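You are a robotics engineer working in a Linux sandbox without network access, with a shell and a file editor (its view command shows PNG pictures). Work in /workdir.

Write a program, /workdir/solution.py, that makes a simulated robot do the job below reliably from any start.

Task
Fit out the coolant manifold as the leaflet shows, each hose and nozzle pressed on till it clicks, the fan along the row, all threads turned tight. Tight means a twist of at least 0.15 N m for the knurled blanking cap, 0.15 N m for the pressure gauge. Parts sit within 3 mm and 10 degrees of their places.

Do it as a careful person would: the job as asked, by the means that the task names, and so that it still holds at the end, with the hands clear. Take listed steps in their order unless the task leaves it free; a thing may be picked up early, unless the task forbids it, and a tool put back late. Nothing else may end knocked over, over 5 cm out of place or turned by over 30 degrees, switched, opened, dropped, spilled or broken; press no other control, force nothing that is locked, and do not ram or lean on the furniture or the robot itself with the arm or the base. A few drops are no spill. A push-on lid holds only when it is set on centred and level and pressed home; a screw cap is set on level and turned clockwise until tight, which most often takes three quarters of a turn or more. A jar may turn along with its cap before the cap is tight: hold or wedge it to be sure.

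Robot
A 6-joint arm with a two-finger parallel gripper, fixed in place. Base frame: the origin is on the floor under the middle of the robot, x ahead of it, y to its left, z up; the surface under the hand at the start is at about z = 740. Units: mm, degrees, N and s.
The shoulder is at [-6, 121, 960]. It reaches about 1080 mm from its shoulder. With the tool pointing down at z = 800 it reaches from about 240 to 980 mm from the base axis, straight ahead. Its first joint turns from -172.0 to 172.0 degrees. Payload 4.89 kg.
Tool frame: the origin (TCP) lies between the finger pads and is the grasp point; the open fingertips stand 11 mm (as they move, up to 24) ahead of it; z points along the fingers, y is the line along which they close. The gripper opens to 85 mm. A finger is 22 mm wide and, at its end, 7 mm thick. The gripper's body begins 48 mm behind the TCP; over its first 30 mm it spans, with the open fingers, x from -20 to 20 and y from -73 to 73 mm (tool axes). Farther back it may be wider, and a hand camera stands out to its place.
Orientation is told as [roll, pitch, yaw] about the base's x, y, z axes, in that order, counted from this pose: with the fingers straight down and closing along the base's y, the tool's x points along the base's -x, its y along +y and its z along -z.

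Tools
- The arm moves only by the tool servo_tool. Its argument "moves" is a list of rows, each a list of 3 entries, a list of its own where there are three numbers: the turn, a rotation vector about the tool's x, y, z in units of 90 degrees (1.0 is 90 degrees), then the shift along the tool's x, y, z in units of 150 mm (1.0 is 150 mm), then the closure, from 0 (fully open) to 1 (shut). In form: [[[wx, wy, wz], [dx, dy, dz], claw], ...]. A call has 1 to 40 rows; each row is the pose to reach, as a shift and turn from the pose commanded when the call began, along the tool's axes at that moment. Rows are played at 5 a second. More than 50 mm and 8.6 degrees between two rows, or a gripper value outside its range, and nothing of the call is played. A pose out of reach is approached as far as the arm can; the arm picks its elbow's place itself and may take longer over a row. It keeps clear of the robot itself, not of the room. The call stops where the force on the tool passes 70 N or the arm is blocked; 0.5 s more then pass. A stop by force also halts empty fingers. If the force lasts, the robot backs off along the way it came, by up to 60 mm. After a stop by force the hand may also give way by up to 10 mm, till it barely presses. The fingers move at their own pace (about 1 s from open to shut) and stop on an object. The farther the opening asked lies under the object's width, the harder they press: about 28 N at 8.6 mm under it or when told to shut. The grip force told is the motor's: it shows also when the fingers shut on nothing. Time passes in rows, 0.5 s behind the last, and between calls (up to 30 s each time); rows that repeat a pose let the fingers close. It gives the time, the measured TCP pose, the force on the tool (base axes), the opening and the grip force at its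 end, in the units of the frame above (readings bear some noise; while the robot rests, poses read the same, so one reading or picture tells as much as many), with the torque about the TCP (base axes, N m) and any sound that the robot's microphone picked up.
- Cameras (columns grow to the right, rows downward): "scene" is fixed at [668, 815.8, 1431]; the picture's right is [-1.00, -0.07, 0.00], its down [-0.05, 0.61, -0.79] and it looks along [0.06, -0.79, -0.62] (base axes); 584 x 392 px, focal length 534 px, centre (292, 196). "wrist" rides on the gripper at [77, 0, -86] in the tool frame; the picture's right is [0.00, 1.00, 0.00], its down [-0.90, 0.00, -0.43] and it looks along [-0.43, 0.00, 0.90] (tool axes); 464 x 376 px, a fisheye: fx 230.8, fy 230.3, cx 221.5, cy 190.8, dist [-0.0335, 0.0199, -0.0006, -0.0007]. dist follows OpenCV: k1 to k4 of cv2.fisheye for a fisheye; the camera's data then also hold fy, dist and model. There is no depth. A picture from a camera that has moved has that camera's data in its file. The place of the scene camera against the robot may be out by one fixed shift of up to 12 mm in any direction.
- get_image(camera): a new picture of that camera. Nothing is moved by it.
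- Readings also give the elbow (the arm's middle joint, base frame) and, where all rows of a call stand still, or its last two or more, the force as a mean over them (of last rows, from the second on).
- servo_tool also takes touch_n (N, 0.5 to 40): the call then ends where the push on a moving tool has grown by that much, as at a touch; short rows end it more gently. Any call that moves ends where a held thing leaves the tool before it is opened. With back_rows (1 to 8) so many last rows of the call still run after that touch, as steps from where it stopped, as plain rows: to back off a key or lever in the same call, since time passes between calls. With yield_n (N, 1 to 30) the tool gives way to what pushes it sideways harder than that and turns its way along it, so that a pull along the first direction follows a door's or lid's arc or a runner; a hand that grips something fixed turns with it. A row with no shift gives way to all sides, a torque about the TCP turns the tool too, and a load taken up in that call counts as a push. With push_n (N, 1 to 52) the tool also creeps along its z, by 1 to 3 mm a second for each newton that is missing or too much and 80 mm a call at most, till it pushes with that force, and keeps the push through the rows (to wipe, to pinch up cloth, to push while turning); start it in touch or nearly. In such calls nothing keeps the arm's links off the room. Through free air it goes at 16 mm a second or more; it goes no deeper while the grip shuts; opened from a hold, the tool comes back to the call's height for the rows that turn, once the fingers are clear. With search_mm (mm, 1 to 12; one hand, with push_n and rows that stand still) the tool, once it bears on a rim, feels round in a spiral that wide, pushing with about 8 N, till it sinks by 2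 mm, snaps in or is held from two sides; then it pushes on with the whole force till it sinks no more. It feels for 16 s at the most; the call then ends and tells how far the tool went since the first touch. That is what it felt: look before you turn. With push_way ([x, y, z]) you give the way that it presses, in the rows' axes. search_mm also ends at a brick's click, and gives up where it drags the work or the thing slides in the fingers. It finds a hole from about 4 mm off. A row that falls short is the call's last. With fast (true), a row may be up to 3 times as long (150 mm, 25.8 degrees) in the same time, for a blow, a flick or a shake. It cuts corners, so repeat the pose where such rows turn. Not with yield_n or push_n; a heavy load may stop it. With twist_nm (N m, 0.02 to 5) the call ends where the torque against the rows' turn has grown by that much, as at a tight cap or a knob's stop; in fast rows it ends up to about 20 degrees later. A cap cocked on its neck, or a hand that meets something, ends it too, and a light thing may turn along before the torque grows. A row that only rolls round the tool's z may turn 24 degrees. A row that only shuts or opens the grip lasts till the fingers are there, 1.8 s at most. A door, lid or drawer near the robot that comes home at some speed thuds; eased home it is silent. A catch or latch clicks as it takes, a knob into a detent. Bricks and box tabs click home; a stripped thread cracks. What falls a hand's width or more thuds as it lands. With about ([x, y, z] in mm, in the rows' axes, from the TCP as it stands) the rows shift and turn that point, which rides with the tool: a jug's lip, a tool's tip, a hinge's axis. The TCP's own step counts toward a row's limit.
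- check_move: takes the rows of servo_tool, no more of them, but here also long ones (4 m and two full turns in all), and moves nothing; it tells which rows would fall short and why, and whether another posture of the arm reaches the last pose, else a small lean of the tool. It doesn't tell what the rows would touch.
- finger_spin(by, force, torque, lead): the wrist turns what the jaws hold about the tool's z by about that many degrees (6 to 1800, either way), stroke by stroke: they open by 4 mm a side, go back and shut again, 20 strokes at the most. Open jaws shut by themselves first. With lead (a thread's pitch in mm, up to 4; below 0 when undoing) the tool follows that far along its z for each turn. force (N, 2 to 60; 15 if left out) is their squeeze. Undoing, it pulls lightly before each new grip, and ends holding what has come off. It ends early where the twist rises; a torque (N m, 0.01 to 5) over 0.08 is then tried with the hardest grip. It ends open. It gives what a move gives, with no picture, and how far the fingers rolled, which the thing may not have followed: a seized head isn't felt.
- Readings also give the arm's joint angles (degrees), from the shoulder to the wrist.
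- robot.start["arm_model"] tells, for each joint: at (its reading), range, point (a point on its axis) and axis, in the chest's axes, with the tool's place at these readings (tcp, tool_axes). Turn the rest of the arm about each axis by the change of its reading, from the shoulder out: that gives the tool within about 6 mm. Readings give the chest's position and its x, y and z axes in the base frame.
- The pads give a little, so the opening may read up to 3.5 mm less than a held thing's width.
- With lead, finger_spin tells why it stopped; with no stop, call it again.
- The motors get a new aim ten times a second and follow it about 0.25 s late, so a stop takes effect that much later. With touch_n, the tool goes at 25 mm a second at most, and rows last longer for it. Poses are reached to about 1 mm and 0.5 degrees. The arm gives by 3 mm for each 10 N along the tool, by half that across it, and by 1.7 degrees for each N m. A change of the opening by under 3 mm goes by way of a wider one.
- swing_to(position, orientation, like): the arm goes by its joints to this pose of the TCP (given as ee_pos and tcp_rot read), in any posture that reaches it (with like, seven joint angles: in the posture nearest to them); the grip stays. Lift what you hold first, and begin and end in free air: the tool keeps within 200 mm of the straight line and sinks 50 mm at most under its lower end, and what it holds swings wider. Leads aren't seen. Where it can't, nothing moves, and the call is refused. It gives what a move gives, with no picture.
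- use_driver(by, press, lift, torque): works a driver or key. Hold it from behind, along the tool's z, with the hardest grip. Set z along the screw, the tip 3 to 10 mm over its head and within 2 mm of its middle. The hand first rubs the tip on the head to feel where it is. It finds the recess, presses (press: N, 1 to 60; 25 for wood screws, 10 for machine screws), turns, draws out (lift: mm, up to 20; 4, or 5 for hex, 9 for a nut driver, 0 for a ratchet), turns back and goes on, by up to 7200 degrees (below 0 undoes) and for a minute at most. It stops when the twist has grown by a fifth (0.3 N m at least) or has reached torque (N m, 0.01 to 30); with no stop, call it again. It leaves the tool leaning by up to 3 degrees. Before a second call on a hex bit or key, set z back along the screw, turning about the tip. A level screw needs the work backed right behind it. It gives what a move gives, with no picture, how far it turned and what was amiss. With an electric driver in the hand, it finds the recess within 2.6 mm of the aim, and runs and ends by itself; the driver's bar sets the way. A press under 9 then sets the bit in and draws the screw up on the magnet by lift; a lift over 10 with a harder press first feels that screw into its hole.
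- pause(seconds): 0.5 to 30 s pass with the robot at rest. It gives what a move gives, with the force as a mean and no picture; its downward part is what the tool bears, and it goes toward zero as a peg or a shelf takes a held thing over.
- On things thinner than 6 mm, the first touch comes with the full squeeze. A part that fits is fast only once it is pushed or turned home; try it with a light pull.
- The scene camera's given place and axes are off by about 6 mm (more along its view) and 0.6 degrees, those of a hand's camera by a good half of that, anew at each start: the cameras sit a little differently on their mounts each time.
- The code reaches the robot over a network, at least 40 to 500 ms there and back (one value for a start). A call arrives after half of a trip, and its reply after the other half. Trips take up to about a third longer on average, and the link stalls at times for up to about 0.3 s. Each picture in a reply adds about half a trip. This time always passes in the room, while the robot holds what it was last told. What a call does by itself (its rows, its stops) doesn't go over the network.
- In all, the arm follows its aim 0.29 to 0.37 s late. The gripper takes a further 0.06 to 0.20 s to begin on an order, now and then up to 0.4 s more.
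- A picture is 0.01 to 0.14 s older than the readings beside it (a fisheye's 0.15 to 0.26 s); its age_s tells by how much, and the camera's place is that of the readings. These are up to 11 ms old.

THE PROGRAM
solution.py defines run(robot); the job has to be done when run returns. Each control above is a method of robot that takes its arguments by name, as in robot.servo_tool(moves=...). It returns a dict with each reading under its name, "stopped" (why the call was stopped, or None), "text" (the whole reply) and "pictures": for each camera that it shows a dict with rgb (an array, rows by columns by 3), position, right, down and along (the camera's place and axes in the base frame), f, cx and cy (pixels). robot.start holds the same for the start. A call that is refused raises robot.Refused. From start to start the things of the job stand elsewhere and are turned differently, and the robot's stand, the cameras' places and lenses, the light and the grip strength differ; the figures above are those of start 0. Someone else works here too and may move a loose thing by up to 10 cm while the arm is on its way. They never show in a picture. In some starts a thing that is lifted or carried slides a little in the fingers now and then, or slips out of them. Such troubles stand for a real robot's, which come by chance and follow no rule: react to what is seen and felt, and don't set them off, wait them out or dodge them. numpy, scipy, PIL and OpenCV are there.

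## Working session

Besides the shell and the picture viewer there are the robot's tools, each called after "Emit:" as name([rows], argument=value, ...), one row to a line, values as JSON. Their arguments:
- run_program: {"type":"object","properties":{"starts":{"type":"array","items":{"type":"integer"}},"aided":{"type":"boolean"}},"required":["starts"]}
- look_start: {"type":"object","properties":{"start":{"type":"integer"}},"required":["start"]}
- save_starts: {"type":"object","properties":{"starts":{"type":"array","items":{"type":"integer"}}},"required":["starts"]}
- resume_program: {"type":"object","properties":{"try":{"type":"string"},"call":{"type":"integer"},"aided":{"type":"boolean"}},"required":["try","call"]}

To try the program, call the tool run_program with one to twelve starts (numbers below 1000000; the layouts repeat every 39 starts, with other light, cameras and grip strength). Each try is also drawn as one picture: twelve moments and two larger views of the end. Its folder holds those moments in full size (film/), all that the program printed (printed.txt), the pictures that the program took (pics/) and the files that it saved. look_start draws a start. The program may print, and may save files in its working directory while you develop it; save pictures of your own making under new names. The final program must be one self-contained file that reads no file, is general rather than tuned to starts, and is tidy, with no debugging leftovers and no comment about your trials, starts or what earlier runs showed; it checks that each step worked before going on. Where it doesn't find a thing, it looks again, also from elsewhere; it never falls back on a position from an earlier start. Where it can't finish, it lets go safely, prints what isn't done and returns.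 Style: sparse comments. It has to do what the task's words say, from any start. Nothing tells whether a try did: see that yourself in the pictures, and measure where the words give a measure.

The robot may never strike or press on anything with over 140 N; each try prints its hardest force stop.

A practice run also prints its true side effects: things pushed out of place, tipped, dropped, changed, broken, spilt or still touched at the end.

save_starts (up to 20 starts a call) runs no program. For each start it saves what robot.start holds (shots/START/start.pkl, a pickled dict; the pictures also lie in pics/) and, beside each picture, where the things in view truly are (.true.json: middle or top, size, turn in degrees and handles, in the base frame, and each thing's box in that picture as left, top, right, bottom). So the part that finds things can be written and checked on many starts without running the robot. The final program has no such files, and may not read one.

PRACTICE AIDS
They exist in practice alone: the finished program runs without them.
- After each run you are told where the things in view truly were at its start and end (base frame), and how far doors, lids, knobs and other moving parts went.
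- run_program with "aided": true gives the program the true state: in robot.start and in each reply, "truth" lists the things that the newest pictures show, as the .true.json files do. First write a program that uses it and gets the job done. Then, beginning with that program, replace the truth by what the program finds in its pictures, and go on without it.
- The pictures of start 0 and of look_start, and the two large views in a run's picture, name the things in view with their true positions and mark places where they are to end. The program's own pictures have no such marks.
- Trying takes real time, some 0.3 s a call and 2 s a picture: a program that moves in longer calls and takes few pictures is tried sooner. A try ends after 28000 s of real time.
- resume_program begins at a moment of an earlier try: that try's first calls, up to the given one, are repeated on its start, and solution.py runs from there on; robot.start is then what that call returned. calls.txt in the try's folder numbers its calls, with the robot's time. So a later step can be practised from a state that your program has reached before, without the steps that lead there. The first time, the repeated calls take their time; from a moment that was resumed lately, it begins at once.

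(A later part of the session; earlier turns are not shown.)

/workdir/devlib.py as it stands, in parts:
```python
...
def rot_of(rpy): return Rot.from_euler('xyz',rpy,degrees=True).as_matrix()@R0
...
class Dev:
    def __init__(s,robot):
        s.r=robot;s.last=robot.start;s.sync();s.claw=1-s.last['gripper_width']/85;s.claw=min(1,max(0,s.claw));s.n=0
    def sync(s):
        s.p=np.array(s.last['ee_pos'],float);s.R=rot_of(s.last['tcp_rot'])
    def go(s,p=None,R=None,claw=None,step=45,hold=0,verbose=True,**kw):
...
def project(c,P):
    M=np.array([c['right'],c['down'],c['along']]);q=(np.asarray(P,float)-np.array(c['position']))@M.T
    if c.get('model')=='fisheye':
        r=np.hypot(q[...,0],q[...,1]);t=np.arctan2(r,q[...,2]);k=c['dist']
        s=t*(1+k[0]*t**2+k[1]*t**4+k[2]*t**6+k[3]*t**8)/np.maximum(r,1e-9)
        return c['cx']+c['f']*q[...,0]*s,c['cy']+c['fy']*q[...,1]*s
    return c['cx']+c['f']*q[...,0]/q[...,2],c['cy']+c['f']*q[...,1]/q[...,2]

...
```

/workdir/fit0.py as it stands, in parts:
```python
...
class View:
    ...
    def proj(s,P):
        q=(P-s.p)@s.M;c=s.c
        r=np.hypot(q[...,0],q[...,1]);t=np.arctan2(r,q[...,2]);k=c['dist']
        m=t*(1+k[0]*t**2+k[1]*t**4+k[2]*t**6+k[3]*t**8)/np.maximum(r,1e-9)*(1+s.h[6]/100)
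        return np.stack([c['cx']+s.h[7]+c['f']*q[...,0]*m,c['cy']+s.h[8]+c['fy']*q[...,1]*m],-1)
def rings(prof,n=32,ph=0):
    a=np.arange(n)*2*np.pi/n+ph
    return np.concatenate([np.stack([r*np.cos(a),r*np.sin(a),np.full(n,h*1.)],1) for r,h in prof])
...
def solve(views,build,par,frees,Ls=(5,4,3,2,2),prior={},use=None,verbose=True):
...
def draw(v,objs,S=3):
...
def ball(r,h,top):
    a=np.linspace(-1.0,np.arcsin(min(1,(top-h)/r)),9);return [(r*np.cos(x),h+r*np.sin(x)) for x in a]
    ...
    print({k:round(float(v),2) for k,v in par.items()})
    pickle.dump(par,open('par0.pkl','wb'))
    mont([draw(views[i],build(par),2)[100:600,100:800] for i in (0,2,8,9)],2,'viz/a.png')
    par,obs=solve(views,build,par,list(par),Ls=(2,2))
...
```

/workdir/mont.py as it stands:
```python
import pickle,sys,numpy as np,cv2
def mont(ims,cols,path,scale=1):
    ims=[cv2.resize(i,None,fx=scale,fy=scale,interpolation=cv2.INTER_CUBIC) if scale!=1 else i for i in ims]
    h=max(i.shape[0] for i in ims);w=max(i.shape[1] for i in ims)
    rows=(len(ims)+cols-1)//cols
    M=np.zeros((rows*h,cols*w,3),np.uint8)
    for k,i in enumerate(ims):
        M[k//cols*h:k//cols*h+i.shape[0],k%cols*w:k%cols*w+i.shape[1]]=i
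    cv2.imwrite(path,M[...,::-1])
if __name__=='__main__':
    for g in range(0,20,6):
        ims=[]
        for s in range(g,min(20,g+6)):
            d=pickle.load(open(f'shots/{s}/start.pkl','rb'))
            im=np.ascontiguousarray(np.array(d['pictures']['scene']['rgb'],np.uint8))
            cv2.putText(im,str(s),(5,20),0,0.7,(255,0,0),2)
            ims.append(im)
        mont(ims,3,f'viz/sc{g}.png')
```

```bash
cd /workdir; sed -e 's/ft_torque/tq/; s/gripper_width/w/; s/grip_force/gf/; s/| force: [^|]*| mean force/| mf/; s/tcp_rot/rot/; s/ee_pos: //; s/clock: //' runs/007_start0/printed.txt | cut -c1-420 | head -70
```

```text
GO [ 718. -154.  776.] [0. 0. 0.] {} -> 5.3 | [718.8, -153.7, 773.7] | rot: [0.0, 0.1, 0.0] | mf: [0.27, -0.24, -0.59] | tq: [0.01, 0.02, -0.01] | w: 65.3 | gf: 0.0 || None
GO [ 718. -154.  776.] [0. 0. 0.] {} -> 7.0 | [718.8, -153.7, 773.7] | rot: [0.0, 0.0, 0.0] | mf: [0.04, -0.14, -0.13] | tq: [0.02, 0.01, 0.02] | w: 0.2 | gf: 22.6 || None
GO [757.1  10.9 826.7] [0. 0. 0.] {} -> 11.5 | [754.8, 10.9, 826.5] | rot: [0.0, 0.0, 0.0] | mf: [0.35, -0.18, -0.25] | tq: [0.0, -0.01, 0.01] | w: 0.2 | gf: 22.6 || None
GO [757.1  10.9 809.3] [0. 0. 0.] {'touch_n': 4} -> 14.1 | [756.6, 11.2, 809.3] | rot: [0.0, 0.1, 0.0] | force: [-0.4, 0.2, 0.7] | tq: [-0.01, -0.02, 0.0] | w: 0.2 | gf: 22.9 || None
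GO [757.1  10.9 809.3] [0. 0. 0.] {'push_n': 6} -> 15.6 | [756.4, 11.1, 806.9] | rot: [0.0, 0.0, 0.0] | mf: [-1.18, 0.01, 4.63] | tq: [-0.03, -0.01, 0.01] | w: 0.2 | gf: 22.7 || None
SPIN 17.9 | [756.4, 11.1, 807.0] | rot: [0.0, 0.0, 0.0] | mf: [-0.06, -0.1, 1.42] | tq: [0.01, -0.01, 0.02] | w: 0.2 | gf: 23.1 | fingers rolled: 0.0 | strokes: 0 | stopped: the jaws are shut, and hold nothing || the jaws are shut, and hold nothing ['stopped', 'text', 'clock', 'ee_pos', 'tcp_rot', 'force', 'mean force', 'ft_torque', 'gripper_width', 'grip_force', 'joint angles', 'elbow', 'chest position', 'chest axes
GO [756.4  11.1 807. ] [0. 0. 0.] {} -> 20.1 | [756.4, 11.1, 807.0] | rot: [0.0, 0.0, 0.0] | mf: [-0.13, 0.2, 0.21] | tq: [-0.03, 0.04, 0.02] | w: 60.5 | gf: 0.1 || None
[('five-link hose', [785.0, 219.0, 798.0], -112.0, 0, [752.0, 844.0]), ('four-link hose', [625.0, 119.0, 778.0], -140.0, 0, [740.0, 816.0]), ('leaflet', [1176.0, -89.0, 873.0], -97.0, 0, [740.0, 1005.0])]
GO [694. -39. 767.] [0. 0. 0.] {} -> 24.3 | [694.3, -39.3, 765.7] | rot: [0.0, 0.0, 0.0] | mf: [0.53, -0.03, -0.59] | tq: [0.02, 0.01, 0.01] | w: 50.6 | gf: 0.0 || None
GO [694. -39. 767.] [0. 0. 0.] {} -> 25.8 | [694.3, -39.3, 765.9] | rot: [0.0, 0.0, 0.0] | mf: [0.03, 0.16, 0.09] | tq: [-0.02, 0.02, -0.02] | w: 24.9 | gf: 27.8 || None
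GO [757.1  85.9 817.7] [0. 0. 0.] {} -> 30.3 | [757.7, 86.1, 816.7] | rot: [0.0, 0.0, 0.0] | mf: [0.69, 0.25, -0.54] | tq: [-0.04, 0.03, 0.01] | w: 24.9 | gf: 27.6 || None
GO [757.1  85.9 800.3] [0. 0. 0.] {'touch_n': 4} -> 32.6 | [758.1, 84.9, 805.4] | rot: [0.0, -0.1, 0.0] | force: [0.6, 0.1, 0.9] | tq: [-0.06, -0.04, 0.0] | w: 24.9 | gf: 28.1 | stopped in row 8: the force on the tool changed by as much as was asked; the commanded pose now lies on the row's line, as far along as the tool got || stopped in row 8: the force on the tool changed by as much as was asked; the commanded pos
GO [758.1  84.9 805.4] [ 0.  -0.1  0. ] {'push_n': 6} -> 34.1 | [758.0, 85.0, 805.4] | rot: [-0.1, -0.2, 0.0] | mf: [1.63, -2.35, 4.96] | tq: [0.0, -0.01, 0.04] | w: 24.9 | gf: 27.4 || None
SPIN 85.8 | [757.8, 84.9, 803.3] | rot: [0.9, -0.4, 0.4] | mf: [-0.08, 0.04, -0.06] | tq: [0.01, 0.02, 0.0] | w: 38.2 | gf: 0.0 | fingers rolled: 720.0 | strokes: 6 || None ['stopped', 'text', 'clock', 'ee_pos', 'tcp_rot', 'force', 'mean force', 'ft_torque', 'gripper_width', 'grip_force', 'joint angles', 'elbow', 'chest position', 'chest axes', 'fingers rolled', 'strokes', 'truth', 'pictures']
SPIN 122.8 | [758.0, 84.7, 802.0] | rot: [0.7, -0.5, -19.6] | mf: [0.12, -0.02, -0.09] | tq: [-0.03, 0.02, 0.0] | w: 37.7 | gf: 0.0 | fingers rolled: 362.0 | strokes: 5 | stopped: the twist at the wrist rose to the torque asked for || the twist at the wrist rose to the torque asked for ['stopped', 'text', 'clock', 'ee_pos', 'tcp_rot', 'force', 'mean force', 'ft_torque', 'gripper_width', 'grip_force', 'joint angles', 
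GO [758.   84.7 802. ] [  0.7  -0.5 -19.6] {} -> 124.3 | [758.0, 84.7, 802.1] | rot: [0.7, -0.5, -19.6] | mf: [0.15, -0.17, -0.15] | tq: [0.03, -0.02, -0.06] | w: 44.9 | gf: 0.0 || None
[('five-link hose', [785.0, 219.0, 798.0], -112.0, 0, [752.0, 844.0]), ('four-link hose', [625.0, 119.0, 778.0], -140.0, 0, [740.0, 816.0]), ('knurled blanking cap', [758.0, 85.0, 782.0], 148.0, 0, [774.0, 789.0]), ('leaflet', [1176.0, -89.0, 873.0], -97.0, 0, [740.0, 1005.0])]
GO [919.  86. 786.] [0. 0. 0.] {} -> 128.9 | [919.1, 85.8, 782.7] | rot: [0.0, -0.1, -0.2] | mf: [0.36, 0.06, -0.58] | tq: [0.04, -0.02, 0.03] | w: 48.7 | gf: 0.1 || None
GO [919.  86. 786.] [0. 0. 0.] {} -> 130.4 | [919.1, 85.8, 782.8] | rot: [0.0, -0.1, -0.2] | mf: [0.09, -0.24, -0.11] | tq: [-0.02, -0.01, 0.01] | w: 22.4 | gf: 27.7 || None
GO [819.1  91.9 841.6] [ 0.  0. 90.] {} -> 136.1 | [820.9, 92.9, 842.0] | rot: [-0.2, -0.1, 89.6] | mf: [0.37, 0.12, -0.79] | tq: [-0.04, -0.02, 0.02] | w: 22.4 | gf: 27.7 || None
GO [819.1  91.9 817.6] [ 0.  0. 90.] {'touch_n': 4} -> 139.3 | [819.6, 91.4, 818.1] | rot: [-0.3, 0.1, 89.6] | force: [0.7, -1.5, 1.1] | tq: [-0.06, -0.05, 0.0] | w: 22.4 | gf: 27.7 || None
GO [819.6  91.4 816.6] [-0.3  0.1 89.6] {} -> 140.6 | [819.7, 91.4, 817.8] | rot: [-0.3, -0.1, 89.6] | mf: [0.22, -1.29, 3.5] | tq: [-0.03, 0.03, -0.01] | w: 22.4 | gf: 27.2 || None
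GO [819.6  91.4 815.1] [-0.3  0.1 89.6] {} -> 141.9 | [819.7, 90.9, 816.9] | rot: [-0.3, -0.1, 89.7] | mf: [3.19, -1.47, 4.2] | tq: [-0.02, 0.05, 0.03] | w: 22.4 | gf: 27.8 | heard: snap || None
GO [819.6  91.4 813.6] [-0.3  0.1 89.6] {} -> 143.2 | [819.8, 91.0, 816.9] | rot: [-0.2, 0.0, 89.7] | mf: [-0.99, -2.97, 7.96] | tq: [-0.02, 0.05, 0.05] | w: 22.4 | gf: 27.9 || None
GO [819.6  91.4 812.1] [-0.3  0.1 89.6] {} -> 144.5 | [819.8, 91.0, 816.9] | rot: [-0.3, -0.1, 89.7] | mf: [1.16, -3.0, 9.57] | tq: [-0.06, 0.1, 0.04] | w: 22.4 | gf: 27.7 || None
GO [819.6  91.4 810.6] [-0.3  0.1 89.6] {} -> 145.8 | [819.7, 91.0, 816.9] | rot: [-0.3, 0.0, 89.7] | mf: [0.18, -2.99, 13.71] | tq: [-0.02, 0.15, 0.03] | w: 22.4 | gf: 27.5 || None
GO [819.6  91.4 809.1] [-0.3  0.1 89.6] {} -> 147.1 | [819.7, 91.0, 816.9] | rot: [-0.4, 0.0, 89.7] | mf: [-0.32, -2.92, 15.68] | tq: [-0.03, 0.14, 0.04] | w: 22.4 | gf: 27.5 || None
GO [819.6  91.4 807.6] [-0.3  0.1 89.6] {} -> 148.6 | [819.8, 91.0, 816.8] | rot: [-0.3, 0.0, 89.8] | mf: [-2.08, -3.18, 19.26] | tq: [-0.01, 0.11, 0.07] | w: 22.4 | gf: 27.9 || None
GO [819.6  91.4 806.1] [-0.3  0.1 89.6] {} -> 149.9 | [819.8, 91.1, 816.8] | rot: [-0.3, 0.1, 89.8] | mf: [-2.9, -2.8, 21.34] | tq: [-0.04, 0.11, 0.11] | w: 22.4 | gf: 27.8 || None
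GO [819.6  91.4 804.6] [-0.3  0.1 89.6] {} -> 151.2 | [819.8, 91.0, 816.8] | rot: [-0.3, 0.1, 89.8] | mf: [-3.32, -0.6, 23.32] | tq: [-0.03, 0.11, 0.04] | w: 22.4 | gf: 28.3 || None
GO [819.6  91.4 803.1] [-0.3  0.1 89.6] {} -> 152.5 | [820.0, 91.3, 815.2] | rot: [-0.1, 0.1, 89.9] | mf: [-6.03, -2.57, 24.85] | tq: [-0.04, 0.16, 0.12] | w: 22.4 | gf: 28.1 || None
GO [819.6  91.4 801.6] [-0.3  0.1 89.6] {} -> 153.8 | [820.1, 91.3, 814.6] | rot: [-0.3, 0.1, 89.8] | mf: [-4.23, -0.66, 24.98] | tq: [0.02, 0.14, 0.07] | w: 22.4 | gf: 27.3 || None
GO [819.6  91.4 800.1] [-0.3  0.1 89.6] {} -> 155.1 | [820.1, 91.3, 812.7] | rot: [-0.1, 0.1, 89.9] | mf: [-6.7, -0.75, 25.39] | tq: [0.03, 0.19, 0.09] | w: 22.4 | gf: 27.3 || None
GO [819.6  91.4 798.6] [-0.3  0.1 89.6] {} -> 156.4 | [819.9, 91.2, 811.6] | rot: [-0.3, 0.0, 89.9] | mf: [-3.87, -0.46, 25.59] | tq: [-0.05, 0.1, 0.06] | w: 22.4 | gf: 27.5 || None
GO [819.6  91.4 797.1] [-0.3  0.1 89.6] {} -> 157.7 | [819.9, 91.3, 810.7] | rot: [-0.3, 0.1, 89.9] | mf: [-3.71, -2.39, 27.02] | tq: [-0.02, 0.18, 0.15] | w: 22.4 | gf: 28.1 || None
GO [819.6  91.4 810.8] [-0.3  0.1 89.6] {} -> 159.1 | [819.9, 91.3, 810.7] | rot: [-0.3, 0.1, 89.9] | mf: [3.1, -2.85, 1.98] | tq: [-0.08, -0.11, 0.06] | w: 22.4 | gf: 28.0 || None
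GO [819.6  91.4 810.8] [-0.3  0.1 89.6] {} -> 160.8 | [819.9, 91.3, 810.7] | rot: [-0.3, 0.1, 89.9] | mf: [0.4, -0.17, 0.13] | tq: [0.0, -0.02, -0.03] | w: 42.7 | gf: 0.1 || None
[('three-link hose', [820.0, 91.0, 804.0], -8.0, 0, [774.0, 834.0]), ('five-link hose', [785.0, 219.0, 798.0], -112.0, 0, [752.0, 844.0]), ('four-link hose', [625.0, 119.0, 778.0], -140.0, 0, [740.0, 816.0]), ('knurled blanking cap', [758.0, 85.0, 782.0], 148.0, 0, [774.0, 789.0]), ('leaflet', [1176.0, -89.0, 873.0], -97.0, 0, [740.0, 1005.0])]
GO [661.  20. 767.] [0. 0. 0.] {} -> 167.0 | [660.3, 20.2, 769.0] | rot: [0.2, 0.4, 0.2] | mf: [0.4, 0.1, -0.56] | tq: [0.0, -0.05, 0.01] | w: 48.9 | gf: 0.2 || None
GO [661.  20. 767.] [0. 0. 0.] {} -> 168.5 | [660.2, 20.2, 769.0] | rot: [0.2, 0.4, 0.2] | mf: [0.11, 0.1, 0.42] | tq: [-0.04, -0.01, -0.04] | w: 23.7 | gf: 27.4 || None
GO [819.1  91.9 870.6] [ 0.  0. 90.] {} -> 174.2 | [818.3, 91.6, 869.5] | rot: [0.4, 0.0, 90.1] | mf: [0.18, 0.1, -0.32] | tq: [-0.01, -0.01, 0.04] | w: 23.7 | gf: 28.0 || None
GO [819.1  91.9 846.6] [ 0.  0. 90.] {'touch_n': 4} -> 176.6 | [819.9, 91.2, 857.7] | rot: [0.3, 0.0, 90.1] | force: [1.0, -0.3, -1.0] | tq: [-0.06, -0.07, -0.01] | w: 23.7 | gf: 27.5 | stopped in row 9: the force on the tool changed by as much as was asked; the commanded pose now lies on the row's line, as far along as the tool got || stopped in row 9: the force on the tool changed by as much as was asked; the comma
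GO [819.9  91.2 856.2] [ 0.3  0.  90.1] {} -> 177.9 | [819.8, 91.2, 857.8] | rot: [0.1, 0.1, 90.0] | mf: [2.85, -1.7, 0.82] | tq: [-0.05, -0.08, 0.03] | w: 23.7 | gf: 28.3 || None
GO [819.9  91.2 854.7] [ 0.3  0.  90.1] {} -> 179.2 | [819.8, 91.3, 857.8] | rot: [0.1, 0.1, 90.0] | mf: [2.23, -2.28, 2.62] | tq: [-0.03, -0.08, -0.03] | w: 23.7 | gf: 27.9 || None
GO [819.9  91.2 853.2] [ 0.3  0.  90.1] {} -> 180.5 | [819.8, 91.3, 857.8] | rot: [0.1, 0.2, 90.0] | mf: [1.34, -2.26, 4.55] | tq: [-0.08, -0.03, 0.05] | w: 23.7 | gf: 28.2 || None
GO [819.9  91.2 851.7] [ 0.3  0.  90.1] {} -> 181.8 | [819.9, 91.0, 856.7] | rot: [0.1, 0.2, 90.0] | mf: [1.19, -2.19, 6.48] | tq: [-0.04, -0.03, 0.03] | w: 23.7 | gf: 27.9 || None
GO [819.9  91.2 850.2] [ 0.3  0.  90.1] {} -> 183.1 | [819.9, 91.0, 856.2] | rot: [0.1, 0.1, 90.0] | mf: [0.83, -2.3, 8.18] | tq: [-0.04, 0.01, 0.02] | w: 23.7 | gf: 27.8 || None
GO [819.9  91.2 848.7] [ 0.3  0.  90.1] {} -> 184.4 | [819.8, 91.2, 855.7] | rot: [0.0, 0.1, 90.0] | mf: [0.43, -1.97, 10.26] | tq: [-0.04, 0.05, -0.03] | w: 23.7 | gf: 28.2 || None
GO [819.9  91.2 847.2] [ 0.3  0.  90.1] {} -> 185.7 | [819.8, 91.2, 855.3] | rot: [0.0, 0.1, 90.0] | mf: [0.3, -2.4, 11.92] | tq: [-0.05, 0.0, -0.02] | w: 23.7 | gf: 27.6 || None
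GO [819.9  91.2 845.7] [ 0.3  0.  90.1] {} -> 187.0 | [819.8, 90.9, 852.7] | rot: [0.1, 0.1, 90.0] | mf: [0.12, -2.83, 12.18] | tq: [-0.04, -0.01, -0.01] | w: 23.7 | gf: 28.2 || None
GO [819.9  91.2 844.2] [ 0.3  0.  90.1] {} -> 188.3 | [819.9, 90.7, 851.9] | rot: [0.0, 0.1, 90.0] | mf: [0.09, -2.66, 13.38] | tq: [-0.08, 0.02, -0.02] | w: 23.7 | gf: 28.2 | heard: snap || None
GO [819.9  91.2 842.7] [ 0.3  0.  90.1] {} -> 189.6 | [819.9, 90.4, 850.8] | rot: [0.0, 0.1, 90.0] | mf: [-0.52, -2.66, 14.68] | tq: [-0.01, 0.04, -0.03] | w: 23.7 | gf: 28.1 || None
GO [819.9  91.2 841.2] [ 0.3  0.  90.1] {} -> 190.9 | [819.9, 90.3, 850.3] | rot: [0.0, 0.1, 90.0] | mf: [-0.98, -2.54, 15.78] | tq: [-0.06, 0.01, -0.03] | w: 23.7 | gf: 27.7 || None
GO [819.9  91.2 839.7] [ 0.3  0.  90.1] {} -> 192.2 | [820.2, 90.5, 849.4] | rot: [0.0, 0.1, 90.0] | mf: [-1.35, -2.06, 16.91] | tq: [-0.03, 0.04, -0.01] | w: 23.7 | gf: 28.0 || None
GO [819.9  91.2 838.2] [ 0.3  0.  90.1] {} -> 193.5 | [820.2, 90.8, 848.2] | rot: [0.0, 0.2, 90.0] | mf: [-1.13, -3.78, 16.62] | tq: [-0.1, 0.05, 0.0] | w: 23.7 | gf: 27.5 || None
GO [819.9  91.2 836.7] [ 0.3  0.  90.1] {} -> 194.8 | [820.2, 91.0, 846.7] | rot: [0.0, 0.1, 90.0] | mf: [-1.29, -2.56, 16.99] | tq: [-0.05, 0.05, -0.03] | w: 23.7 | gf: 27.9 || None
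GO [819.9  91.2 850.4] [ 0.3  0.  90.1] {} -> 196.2 | [820.1, 91.1, 846.8] | rot: [0.3, 0.2, 90.0] | mf: [4.99, -4.67, -7.5] | tq: [-0.04, -0.1, -0.03] | w: 23.7 | gf: 28.1 || None
GO [819.9  91.2 850.4] [ 0.3  0.  90.1] {} -> 197.9 | [820.2, 91.0, 846.8] | rot: [0.3, 0.2, 90.0] | mf: [-0.02, -0.15, 0.24] | tq: [0.0, 0.02, -0.03] | w: 42.3 | gf: 0.0 || None
[('three-link hose', [820.0, 91.0, 804.0], -8.0, 0, [774.0, 834.0]), ('wide nozzle', [820.0, 91.0, 838.0], 40.0, 0, [822.0, 853.0]), ('five-link hose', [785.0, 219.0, 798.0], -112.0, 0, [752.0, 844.0]), ('four-link hose', [625.0, 119.0, 778.0], -140.0, 0, [740.0, 816.0]), ('knurled blanking cap', [758.0, 85.0, 782.0], 148.0, 0, [774.0, 789.0]), ('leaflet', [1176.0, -89.0, 873.0], -97.0, 0, [740.0, 1005.0])]
```

```bash
cd /workdir; cat > body.py <<'E'
def run(robot):
    d=Dev(robot)
    def snap(name):
        d.go(hold=2,verbose=False)
        o=dict(robot.get_image(camera='wrist'));o['ee_pos']=d.last['ee_pos'];o['tcp_rot']=d.last['tcp_rot'];o['joints']=d.last['joint angles'];pickle.dump(o,open(name+'.pkl','wb'));return o
    d.go([700,0,1000],rot_of([0,0,0]),verbose=False);o=snap('top0')
    k=0
    for yaw,p in ((0,0),(-80,0),(-150,0),(-150,-20),(0,-20),(80,0),(150,0),(0,0)):
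        d.go([778,4,880],rot_of([0,p,yaw]),verbose=False);snap(f'man{k}');k+=1
    for i,t in enumerate(o['truth']):
        c=np.array(t['centre'])
        if 'holder' in t['name'] or 'leaf' in t['name']:continue
        yaw=np.degrees(np.arctan2(c[1],c[0]))
        for j,(dy,pitch,back,dz) in enumerate(((0,-42,75,0),(-50,-25,30,15),(50,-25,30,15))):
            R=rot_of([0,pitch,yaw+dy])
            f=np.array([np.cos(np.radians(yaw+dy)),np.sin(np.radians(yaw+dy)),0])
            p=np.array([c[0],c[1],max(t['foot_top_z'][1]+dz+10,850 if j==0 else 840)])-f*back*.5
            d.go([p[0],p[1],910],R,verbose=False);d.sync()
            d.go(p,R,verbose=False,touch_n=8);snap(f'part{i}_{j}')
            d.go([p[0],p[1],910],R,verbose=False);d.sync()
E
cat devlib.py body.py > solution.py
```

```text
(no output)
```

Emit:
run_program(starts=[0], aided=true)

```text
start 0: the program ran to its end; ended at 316 s after 192 calls; force stops 0; side effects: none; picture: runs/008_start0/film.png
truly, at the start (base frame, mm): three-link hose middle [919.0, 86.0, 770.0], turned -97.0 degrees; wide nozzle middle [661.0, 20.0, 755.0], turned -51.0 degrees; five-link hose middle [785.0, 219.0, 798.0], turned -112.0 degrees; fan nozzle middle [982.0, -47.0, 760.0], turned -7.0 degrees; two-link hose middle [874.0, 353.0, 762.0], turned 68.0 degrees; fine nozzle middle [915.0, -102.0, 762.0], turned -5.0 degrees; four-link hose middle [625.0, 119.0, 778.0], turned -140.0 degrees; bell nozzle middle [908.0, -192.0, 756.0], turned -160.0 degrees; knurled blanking cap middle [694.0, -39.0, 747.0], turned 149.0 degrees; knurled blanking cap middle [620.0, -195.0, 747.0], turned 155.0 degrees; pressure gauge middle [718.0, -154.0, 754.0], turned -107.0 degrees; hose holder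 middle [769.0, 258.0, 751.0], turned -112.0 degrees
truly, at the end (base frame, mm): three-link hose middle [919.0, 86.0, 770.0], turned -97.0 degrees; wide nozzle middle [661.0, 20.0, 755.0], turned -51.0 degrees; five-link hose middle [785.0, 219.0, 798.0], turned -112.0 degrees; fan nozzle middle [982.0, -47.0, 760.0], turned -7.0 degrees; two-link hose middle [874.0, 353.0, 762.0], turned 68.0 degrees; fine nozzle middle [915.0, -102.0, 762.0], turned -5.0 degrees; four-link hose middle [625.0, 119.0, 778.0], turned -140.0 degrees; bell nozzle middle [908.0, -192.0, 756.0], turned -160.0 degrees; knurled blanking cap middle [694.0, -39.0, 747.0], turned 149.0 degrees; knurled blanking cap middle [620.0, -195.0, 747.0], turned 155.0 degrees; pressure gauge middle [718.0, -154.0, 754.0], turned -107.0 degrees
```

```bash
cd /workdir; cat > fit1.py <<'E'
from fit0 import *
L=lambda n:pickle.load(open(f'runs/008_start0/{n}.pkl','rb'))
mv=[View(L(f'man{i}')) for i in range(8)]
for v in mv:
    R=rot_of(v.o['tcp_rot']);print(np.round(R.T@(v.p0-v.o['ee_pos']),2),np.round(Rot.from_matrix(R.T@v.M0).as_euler('xyz',degrees=True),2),v.o['ee_pos'],v.c['age_s'])
T=[t for t in L('top0')['truth']]
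par=pickle.load(open('par0.pkl','rb'))
def hose(q,n):
    P=[[(q['s0'],0),(q['s1'],q['sh1']),(q['s1'],q['sh2']),(q['s2'],14)]]
    for k in range(n-1):
        b=14+16*k;P.append([(q['l0'],b),(q['l1'],b+q['lh1']),(q['l1'],b+q['lh2']),(q['l2'],b+q['lh3'])])
    H=12+16*n
    P.append(ball(q['hb'],H-q['hbh'],H))
    return P
def prof(name,q):
    if name.endswith('-link'):return hose(q,{'two':2,'three':3,'four':4,'five':5}[name[:-5]])
    sock=[(q['s0'],0),(q['s1'],q['sh1']),(q['s1'],q['sh2']),(q['s2'],14)]
    if name=='wide':return [[(q['w0'],0),(q['w1'],q['wh1']),(q['w1'],q['wh2']),(q['w2'],q['wH'])]]
    if name=='fine':return [sock,[(q['s2'],14),(q['n1'],q['nh'])],[(q['n1'],q['nh']),(q['n2'],q['nH'])]]
    if name=='bell':return [sock,[(q['b0'],14),(q['b1'],q['bh1']),(q['b1'],q['bH'])]]
    if name=='fan':return [sock]
    if name=='knurled':return [[(q['c0'],0),(q['c0'],q['ch']-1),(q['c0']-1,q['ch'])]]
    if name=='pressure':return [[(q['g0'],0),(q['g0'],q['gh'])],[(q['g1'],q['gh']),(q['g1'],q['gH'])]]
shape=dict(s0=10.5,s1=11.8,sh1=4,sh2=9,s2=10,l0=10,l1=11.8,lh1=6,lh2=11,lh3=17,l2=10,hb=7.5,hbh=7,w0=10.5,w1=11.8,wh1=4,wh2=9,w2=7,wH=31,n1=7,nh=22,n2=3,nH=44,b0=9,b1=16,bh1=30,bH=33,c0=12.5,ch=15,g0=12,gh=10,g1=20,gH=29,fa=10,fb=8,fh=13,fc=21,fd=2.5,fH=40,fyaw=-7)
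def manif(q):
    Rm=Rot.from_euler('z',q['yaw'],degrees=True).as_matrix();o=np.array([q['x'],q['y'],q['H']])
    W=lambda P:P@Rm.T+o
    objs={'top':[W(np.array([[a*q['W']/2,b*q['L']/2,0] for a in(-1,1) for b in(-1,1)]))]}
    for k in range(3):
        c=np.array([q['fx'],(1-k)*q['fp']+q['oy'],0])
        objs[f'f{k}']=[W(c+rings([(q['hr'],0),(q['hr'],q['hh'])],6)),W(c+rings([(q['sr'],q['hh']),(q['sr'],q['sh'])]))]
    for k in range(4):
        c=np.array([q['bx'],(1.5-k)*q['bp']+q['oy'],0])
        objs[f'b{k}']=[W(c+rings([(q['hr'],0),(q['hr'],q['hh'])],6)),W(c+rings(ball(q['br'],q['bh'],q['bh']+q['br']*.9)))]
    return objs
par['oy']=0;par.update(h6=0,h7=0,h8=0)
par,obs=solve(mv,manif,par,[k for k in par if k not in('h6','h7','h8')],Ls=(4,2,2))
print({k:round(float(v),2) for k,v in par.items()})
par.update(shape)
ids=[i for i,t in enumerate(T) if 'holder' not in t['name'] and 'leaf' not in t['name']]
for i in ids:par[f'x{i}'],par[f'y{i}']=T[i]['centre'][:2]
def parts(q):
    objs={}
    for i in ids:
        nm=T[i]['name'].split()[0];o=np.array([q[f'x{i}'],q[f'y{i}'],T[i]['foot_top_z'][0]])
        objs[i]=[rings(p,20)+o for p in prof(nm,q)]
        if nm=='fan':
            B=np.array([[a*w,b*t,h] for w,t,h in((q['fa'],q['fb'],q['fh']),(q['fc'],q['fd'],q['fH'])) for a in(-1,1) for b in(-1,1)])
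            objs[i].append(Rot.from_euler('z',q['fyaw'],degrees=True).apply(B)+o)
    return objs
pv=[View(L(f'part{i}_{j}')) for i in ids for j in range(3)]
own=[i for i in ids for j in range(3)]
use=lambda vi,n:own[vi]==n
par,obs=solve(pv,parts,par,[f'{a}{i}' for i in ids for a in 'xy']+['fyaw'],Ls=(5,3),use=use)
par,obs=solve(pv,parts,par,[f'{a}{i}' for i in ids for a in 'xy']+list(shape),Ls=(3,2,2),use=use,prior={k:(v,2) for k,v in shape.items()})
print({k:round(float(par[k]),2) for k in shape})
for i in ids:print(T[i]['name'],T[i]['centre'],np.round([par[f'x{i}']-T[i]['centre'][0],par[f'y{i}']-T[i]['centre'][1]],2))
O=parts(par);ims=[]
for v,i in zip(pv,own):
    if pv.index(v)%3:continue
    u=v.proj(np.array(T[i]['centre']))*4
    ims.append(cv2.getRectSubPix(draw(v,{i:O[i]},4),(290,480),tuple(map(float,u)))[::-1,::-1])
mont(ims,6,'viz/a.png')
pickle.dump(par,open('par1.pkl','wb'))
E
time python3 fit1.py
```

```text
[ 77.8   1.  -86. ] [-2.549e+01  3.000e-02  9.002e+01] [775.7, 3.0, 880.4] 0.219
[ 77.81  -0.58 -85.8 ] [-2.547e+01  5.000e-02  9.002e+01] [777.9, 4.5, 879.7] 0.196
[ 76.52  -1.04 -85.9 ] [-2.546e+01  4.000e-02  9.006e+01] [778.0, 4.6, 879.7] 0.219
[ 76.27  -1.17 -85.38] [-2.543e+01 -2.000e-02  9.001e+01] [778.1, 4.5, 880.5] 0.225
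[ 77.91   0.73 -86.19] [-25.53  -0.    90.06] [778.4, 4.1, 879.6] 0.206
[ 76.18   1.02 -85.93] [-2.547e+01 -5.000e-02  9.000e+01] [778.3, 4.6, 879.6] 0.207
[ 75.86  -0.35 -85.83] [-2.548e+01  1.000e-02  9.001e+01] [778.1, 4.3, 880.5] 0.206
[ 77.7    0.79 -85.87] [-2.549e+01  3.000e-02  9.000e+01] [778.1, 3.7, 879.7] 0.21
4 4761 mad 0.217
2 4671 mad 0.201
2 4678 mad 0.2
{'x': 790.08, 'y': 11.25, 'yaw': 0.0, 'H': 756.45, 'W': 110.68, 'L': 235.88, 'fx': -34.41, 'fp': 81.1, 'bx': 32.6, 'bp': 58.38, 'hr': 13.22, 'hh': 8.72, 'sr': 6.14, 'sh': 17.23, 'br': 8.14, 'bh': 15.39, 'h0': 0.02, 'h1': -0.07, 'h2': 0.2, 'h3': 6.06, 'h4': -0.28, 'h5': -8.85, 'h6': 0.0, 'h7': 0.0, 'h8': 0.0, 'oy': 0.17}
5 2209 mad 1.101
3 1969 mad 0.854
3 1993 mad 0.6
2 1947 mad 0.298
2 2079 mad 0.256
{'s0': 10.5, 's1': 12.28, 'sh1': -3.4, 'sh2': 5.97, 's2': 8.65, 'l0': 10.0, 'l1': 12.37, 'lh1': 0.12, 'lh2': 6.65, 'lh3': 16.84, 'l2': 9.77, 'hb': 7.84, 'hbh': 7.76, 'w0': 10.5, 'w1': 12.85, 'wh1': 0.47, 'wh2': 1.59, 'w2': 7.98, 'wH': 27.19, 'n1': 6.78, 'nh': 21.92, 'n2': 3.06, 'nH': 40.89, 'b0': -31.6, 'b1': 17.12, 'bh1': 28.37, 'bH': 28.91, 'c0': 12.76, 'ch': 10.01, 'g0': 11.86, 'gh': 8.28, 'g1': 20.48, 'gH': 25.44, 'fa': 8.87, 'fb': 7.9, 'fh': 9.53, 'fc': 21.83, 'fd': 2.89, 'fH': 36.65, 'fyaw': -6.04}
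three-link hose [919.0, 86.0, 770.0] [-1.1   1.19]
wide nozzle [661.0, 20.0, 755.0] [-0.58  1.01]
five-link hose [785.0, 219.0, 798.0] [-1.09  0.67]
fan nozzle [982.0, -47.0, 760.0] [-1.22  1.04]
two-link hose [874.0, 353.0, 762.0] [-1.15  1.25]
fine nozzle [915.0, -102.0, 762.0] [-0.9   1.14]
four-link hose [625.0, 119.0, 778.0] [-0.91  1.11]
bell nozzle [908.0, -192.0, 756.0] [-0.65  0.39]
knurled blanking cap [694.0, -39.0, 747.0] [-0.96  1.03]
knurled blanking cap [620.0, -195.0, 747.0] [-0.32  1.41]
pressure gauge [718.0, -154.0, 754.0] [-2.43 -0.01]
real	0m6.903s
user	0m10.741s
sys	0m0.235s
```

View /workdir/viz/a.png

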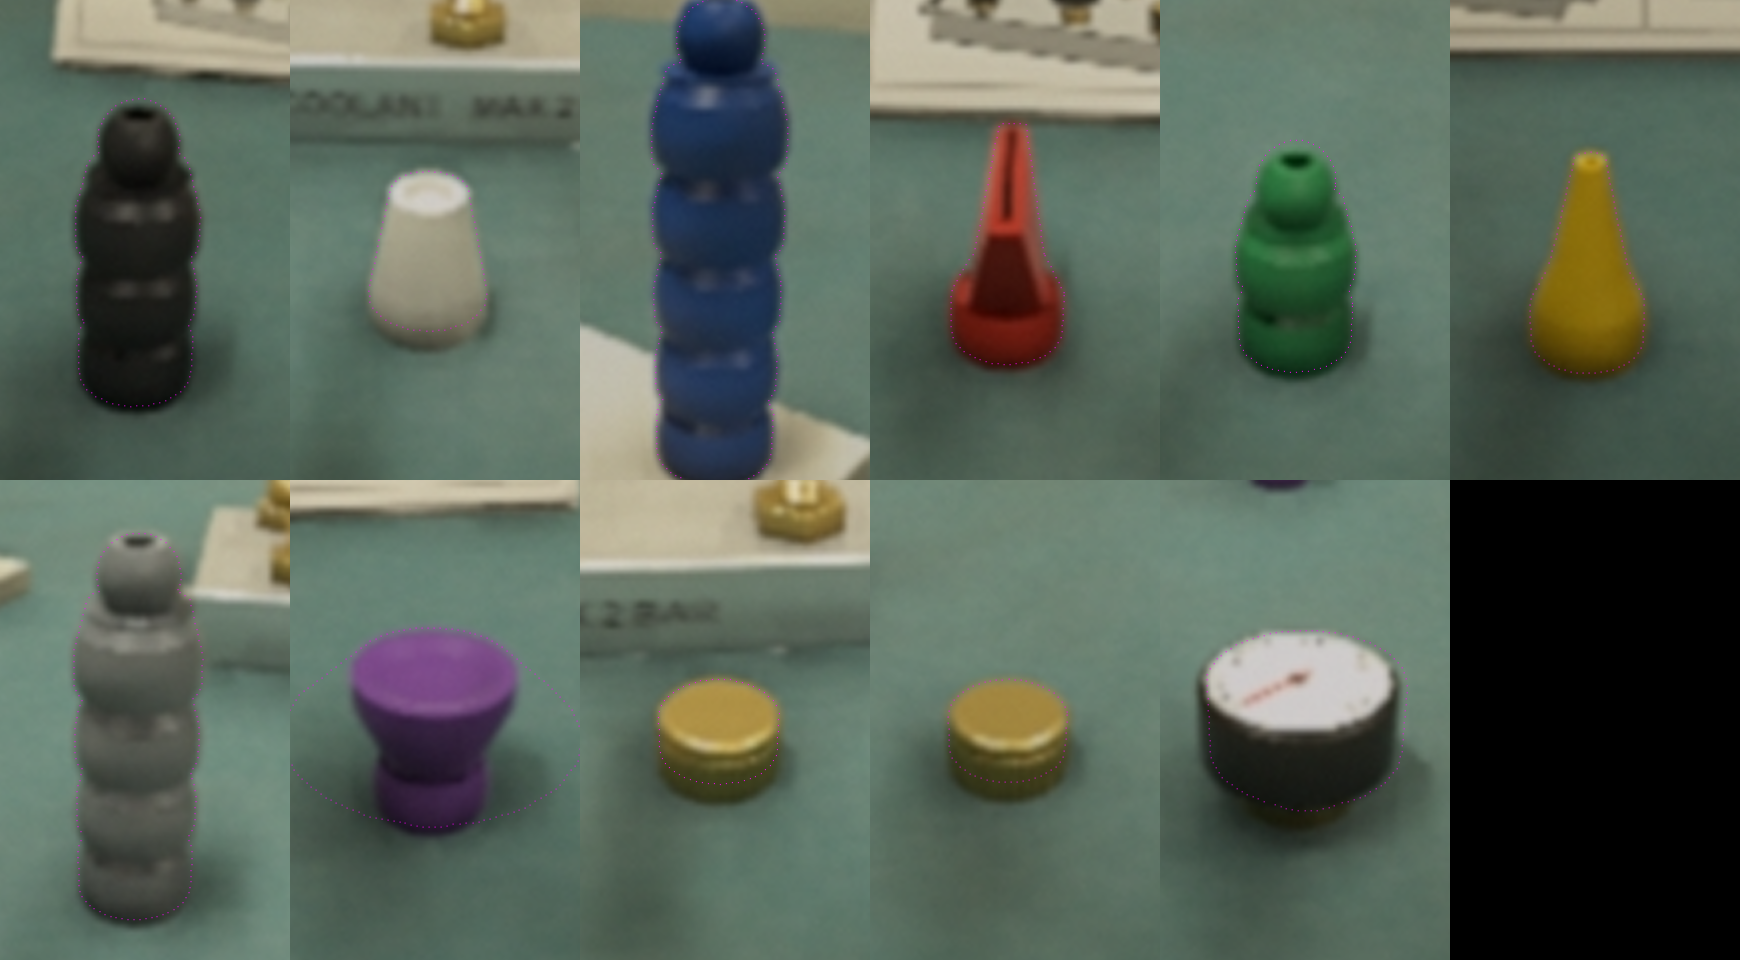

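```bash
cd /workdir; python3 - <<'E'
s=open('fit1.py').read()
s=s.replace("T=[t for t in L('top0')","""off=np.mean([v.p0-v.o['ee_pos']-rot_of(v.o['tcp_rot'])@[77,0,-86] for v in mv],0);print('off',off)
mv+=[View(pickle.load(open(f'runs/006_start0/{n}.pkl','rb'))) for n in ('man7','man8','part1','part8','top0')]
for v in mv:v.p0=v.p0-off
T=[t for t in L('top0')""")
s=s.replace("own=[i","for v in pv:v.p0=v.p0-off\nown=[i")
s=s.replace("print(np.round(R.T","0 and print(np.round(R.T")
s=s.replace("prior={k:(v,2) for k,v in shape.items()}","prior={k:(v,.25) for k,v in shape.items()}")
s=s.replace("+list(shape),","+list(shape)+['dz'],").replace("T[i]['foot_top_z'][0]])","T[i]['foot_top_z'][0]+q['dz']])").replace("par.update(shape)","par.update(shape,dz=0)").replace("for k in shape})","for k in [*shape,'dz']})")
open('fit1.py','w').write(s)
E
time python3 fit1.py
```

```text
off [-0.887581    0.78554292 -0.14115541]
4 6660 mad 0.232
2 6407 mad 0.211
2 6430 mad 0.211
{'x': 789.93, 'y': 10.0, 'yaw': 0.05, 'H': 766.2, 'W': 102.32, 'L': 217.71, 'fx': -31.74, 'fp': 74.88, 'bx': 30.16, 'bp': 53.94, 'hr': 12.21, 'hh': 7.92, 'sr': 4.71, 'sh': 17.35, 'br': 7.4, 'bh': 14.56, 'h0': -0.12, 'h1': 0.01, 'h2': 0.18, 'h3': 5.29, 'h4': 1.74, 'h5': 0.16, 'h6': 0.0, 'h7': 0.0, 'h8': 0.0, 'oy': 0.14}
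5 2636 mad 0.355
3 2615 mad 0.338
3 2651 mad 0.206
2 2651 mad 0.179
2 2654 mad 0.173
{'s0': 10.97, 's1': 11.65, 'sh1': 2.3, 'sh2': 8.35, 's2': 10.11, 'l0': 10.36, 'l1': 11.66, 'lh1': 4.32, 'lh2': 9.42, 'lh3': 18.04, 'l2': 9.44, 'hb': 7.47, 'hbh': 6.43, 'w0': 11.03, 'w1': 12.03, 'wh1': 3.96, 'wh2': 7.1, 'w2': 7.39, 'wH': 31.16, 'n1': 7.22, 'nh': 22.06, 'n2': 2.81, 'nH': 43.97, 'b0': 10.39, 'b1': 15.85, 'bh1': 28.64, 'bH': 32.96, 'c0': 11.98, 'ch': 15.12, 'g0': 11.91, 'gh': 11.61, 'g1': 19.48, 'gH': 27.82, 'fa': 7.47, 'fb': 7.73, 'fh': 12.99, 'fc': 20.34, 'fd': 2.64, 'fH': 39.93, 'fyaw': -6.27, 'dz': 0.66}
three-link hose [919.0, 86.0, 770.0] [-0.11  0.22]
wide nozzle [661.0, 20.0, 755.0] [ 0.34 -0.04]
five-link hose [785.0, 219.0, 798.0] [-0.18 -0.17]
fan nozzle [982.0, -47.0, 760.0] [-0.25  0.24]
two-link hose [874.0, 353.0, 762.0] [-0.17  0.2 ]
fine nozzle [915.0, -102.0, 762.0] [0.01 0.2 ]
four-link hose [625.0, 119.0, 778.0] [-0.08  0.19]
bell nozzle [908.0, -192.0, 756.0] [ 0.14 -0.42]
knurled blanking cap [694.0, -39.0, 747.0] [-0.03  0.17]
knurled blanking cap [620.0, -195.0, 747.0] [0.51 0.51]
pressure gauge [718.0, -154.0, 754.0] [0.16 0.29]
real	0m8.266s
user	0m12.758s
sys	0m0.192s
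```

View /workdir/viz/a.png

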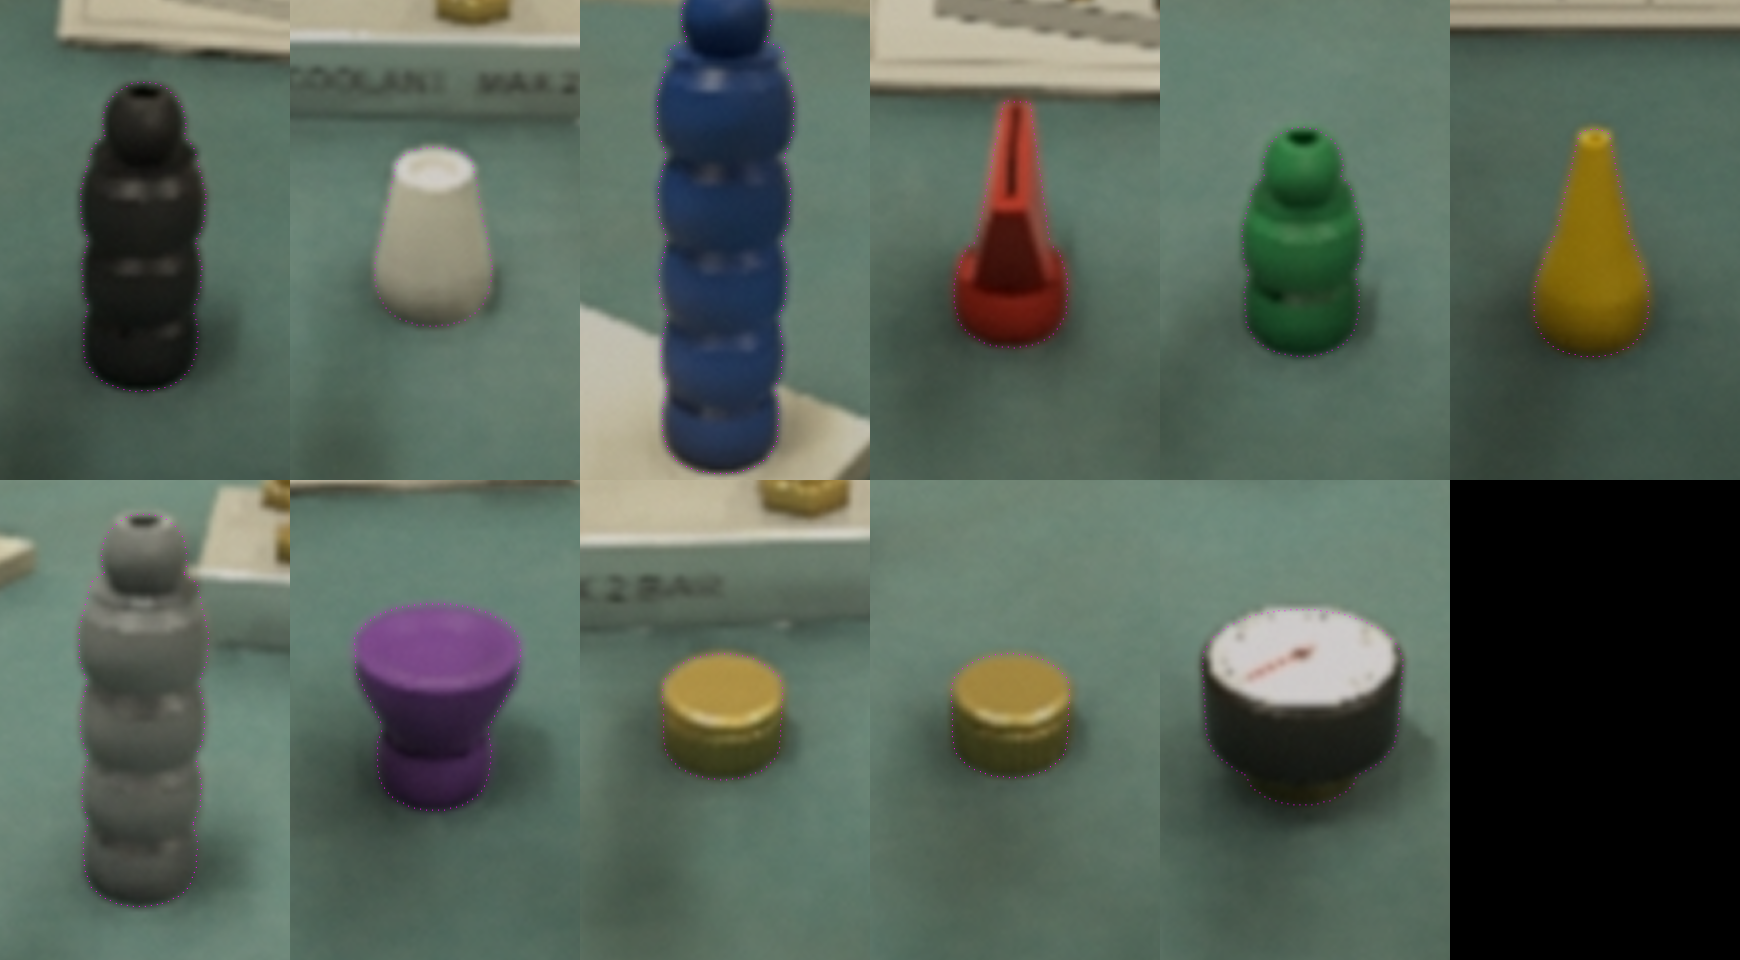

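```bash
cd /workdir; cat > coarse.py <<'E'
def ortho(c,z,x0,y0,nx,ny,res):
    X,Y=np.meshgrid(x0+res*np.arange(nx),y0+res*np.arange(ny))
    u,v=project(c,np.stack([X,Y,np.full_like(X,z)],-1).astype(float))
    im=cv2.remap(np.array(c['rgb'],np.uint8),u.astype('f4'),v.astype('f4'),cv2.INTER_LINEAR)
    h,w=np.shape(c['rgb'])[:2]
    return im,(u>=0)&(v>=0)&(u<w-1)&(v<h-1)
PORTS=[(-32,75),(-32,0),(-32,-75),(30,81),(30,27),(30,-27),(30,-81)]
def coarse(c):
    res=3;x0,y0=450,-550
    im,ok=ortho(c,768,x0,y0,230,367,res)
    L=np.log(im+4.);t=np.median(L[ok],0);D=L-t
    c1=D[...,0]-D[...,1];c2=D[...,2]-D[...,1]
    fg=(np.clip((c1-.1)/.1,-1,1)*ok).astype('f4');brass=(np.clip((c1-c2-.45)/.3,0,1)*ok).astype('f4')
    g=np.arange(-46,47)*res;X,Y=np.meshgrid(g,g);best=(-9,)
    for a in range(-180,180,4):
        cs,sn=np.cos(np.radians(a)),np.sin(np.radians(a));x=cs*X+sn*Y;y=-sn*X+cs*Y
        d=np.maximum(abs(x)-51,abs(y)-109);A=(d<0)/(d<0).sum()-((d>3)&(d<15))/((d>3)&(d<15)).sum()
        P=sum(np.hypot(x-px,y-py)<11 for px,py in PORTS)>0;B=P/P.sum()-((d<0)&~P)/((d<0)&~P).sum()
        S=cv2.filter2D(fg,-1,A.astype('f4'))*.5+cv2.filter2D(brass,-1,B.astype('f4'))
        j,i=np.unravel_index(S.argmax(),S.shape)
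        if S[j,i]>best[0]:best=(S[j,i],x0+i*res,y0+j*res,a)
    return best
E
cat devlib.py coarse.py > t.py; cat >> t.py <<'E'
for s in range(40):
    d=pickle.load(open(f'shots/{s}/start.pkl','rb'));b=coarse(d['pictures']['scene'])
    lf=[t for n in('scene','wrist') for t in json.load(open(f'shots/{s}/pics/000_{n}.true.json'))['things'] if 'leaf' in t['name']]
    print(s,np.round(b,2),[(t['centre'],t['yaw']) for t in lf][:1],end=' ; ' if s%2==0 else '\n')
E
time python3 t.py
```

```text
0 [  1.54 780.    -1.     0.  ] [] ; 1 [  1.66 792.    74.     0.  ] []
2 [  1.47 801.   -22.     0.  ] [] ; 3 [  1.62 834.    98.     0.  ] []
4 [  1.58 789.   101.     0.  ] [] ; 5 [  1.49 792.   -37.     0.  ] []
6 [  1.59 786.    47.     0.  ] [] ; 7 [  1.24 783.   -31.     0.  ] []
8 [  1.67 843.    14.     0.  ] [] ; 9 [  1.45 789.   -82.     0.  ] []
10 [  1.57 798.   -37.     0.  ] [] ; 11 [  1.63 786.     8.     0.  ] []
12 [  1.61 783.    47.     0.  ] [] ; 13 [  1.49 783.   119.     0.  ] []
14 [  1.59 831.   -85.     0.  ] [] ; 15 [  1.64 795.   -88.     0.  ] []
16 [  1.5 783.  -61.    0. ] [] ; 17 [  1.53 849.    20.     0.  ] []
18 [  1.15 786.    14.     0.  ] [] ; 19 [  1.61 810.   -88.     0.  ] []
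20 [   1.42  798.   -211.      0.  ] [] ; 21 [  1.38 825.    23.     0.  ] []
22 [  1.48 783.   -94.     0.  ] [] ; 23 [  1.61 885.   -34.     0.  ] []
24 [  1.55 792.   -73.     0.  ] [] ; 25 [  1.7 834.   56.    0. ] []
26 [  1.6 798.  -46.    0. ] [] ; 27 [  1.55 789.    17.     0.  ] []
28 [  1.54 792.    71.     0.  ] [] ; 29 [  1.62 840.   -43.     0.  ] []
30 [   1.52  786.   -193.      0.  ] [] ; 31 [  1.4 777.  -97.    0. ] []
32 [  1.66 795.   -25.     0.  ] [] ; 33 [  1.6 801.  -46.    0. ] []
34 [  1.49 807.    17.     0.  ] [] ; 35 [  1.57 849.    32.     0.  ] []
36 [  1.53 885.   -70.     0.  ] [] ; 37 [  1.44 801.   110.     0.  ] []
38 [  1.57 789.    56.     0.  ] [] ; 39 [  1.73 783.     8.     0.  ] []
real	0m27.570s
user	0m27.471s
sys	0m0.140s
```

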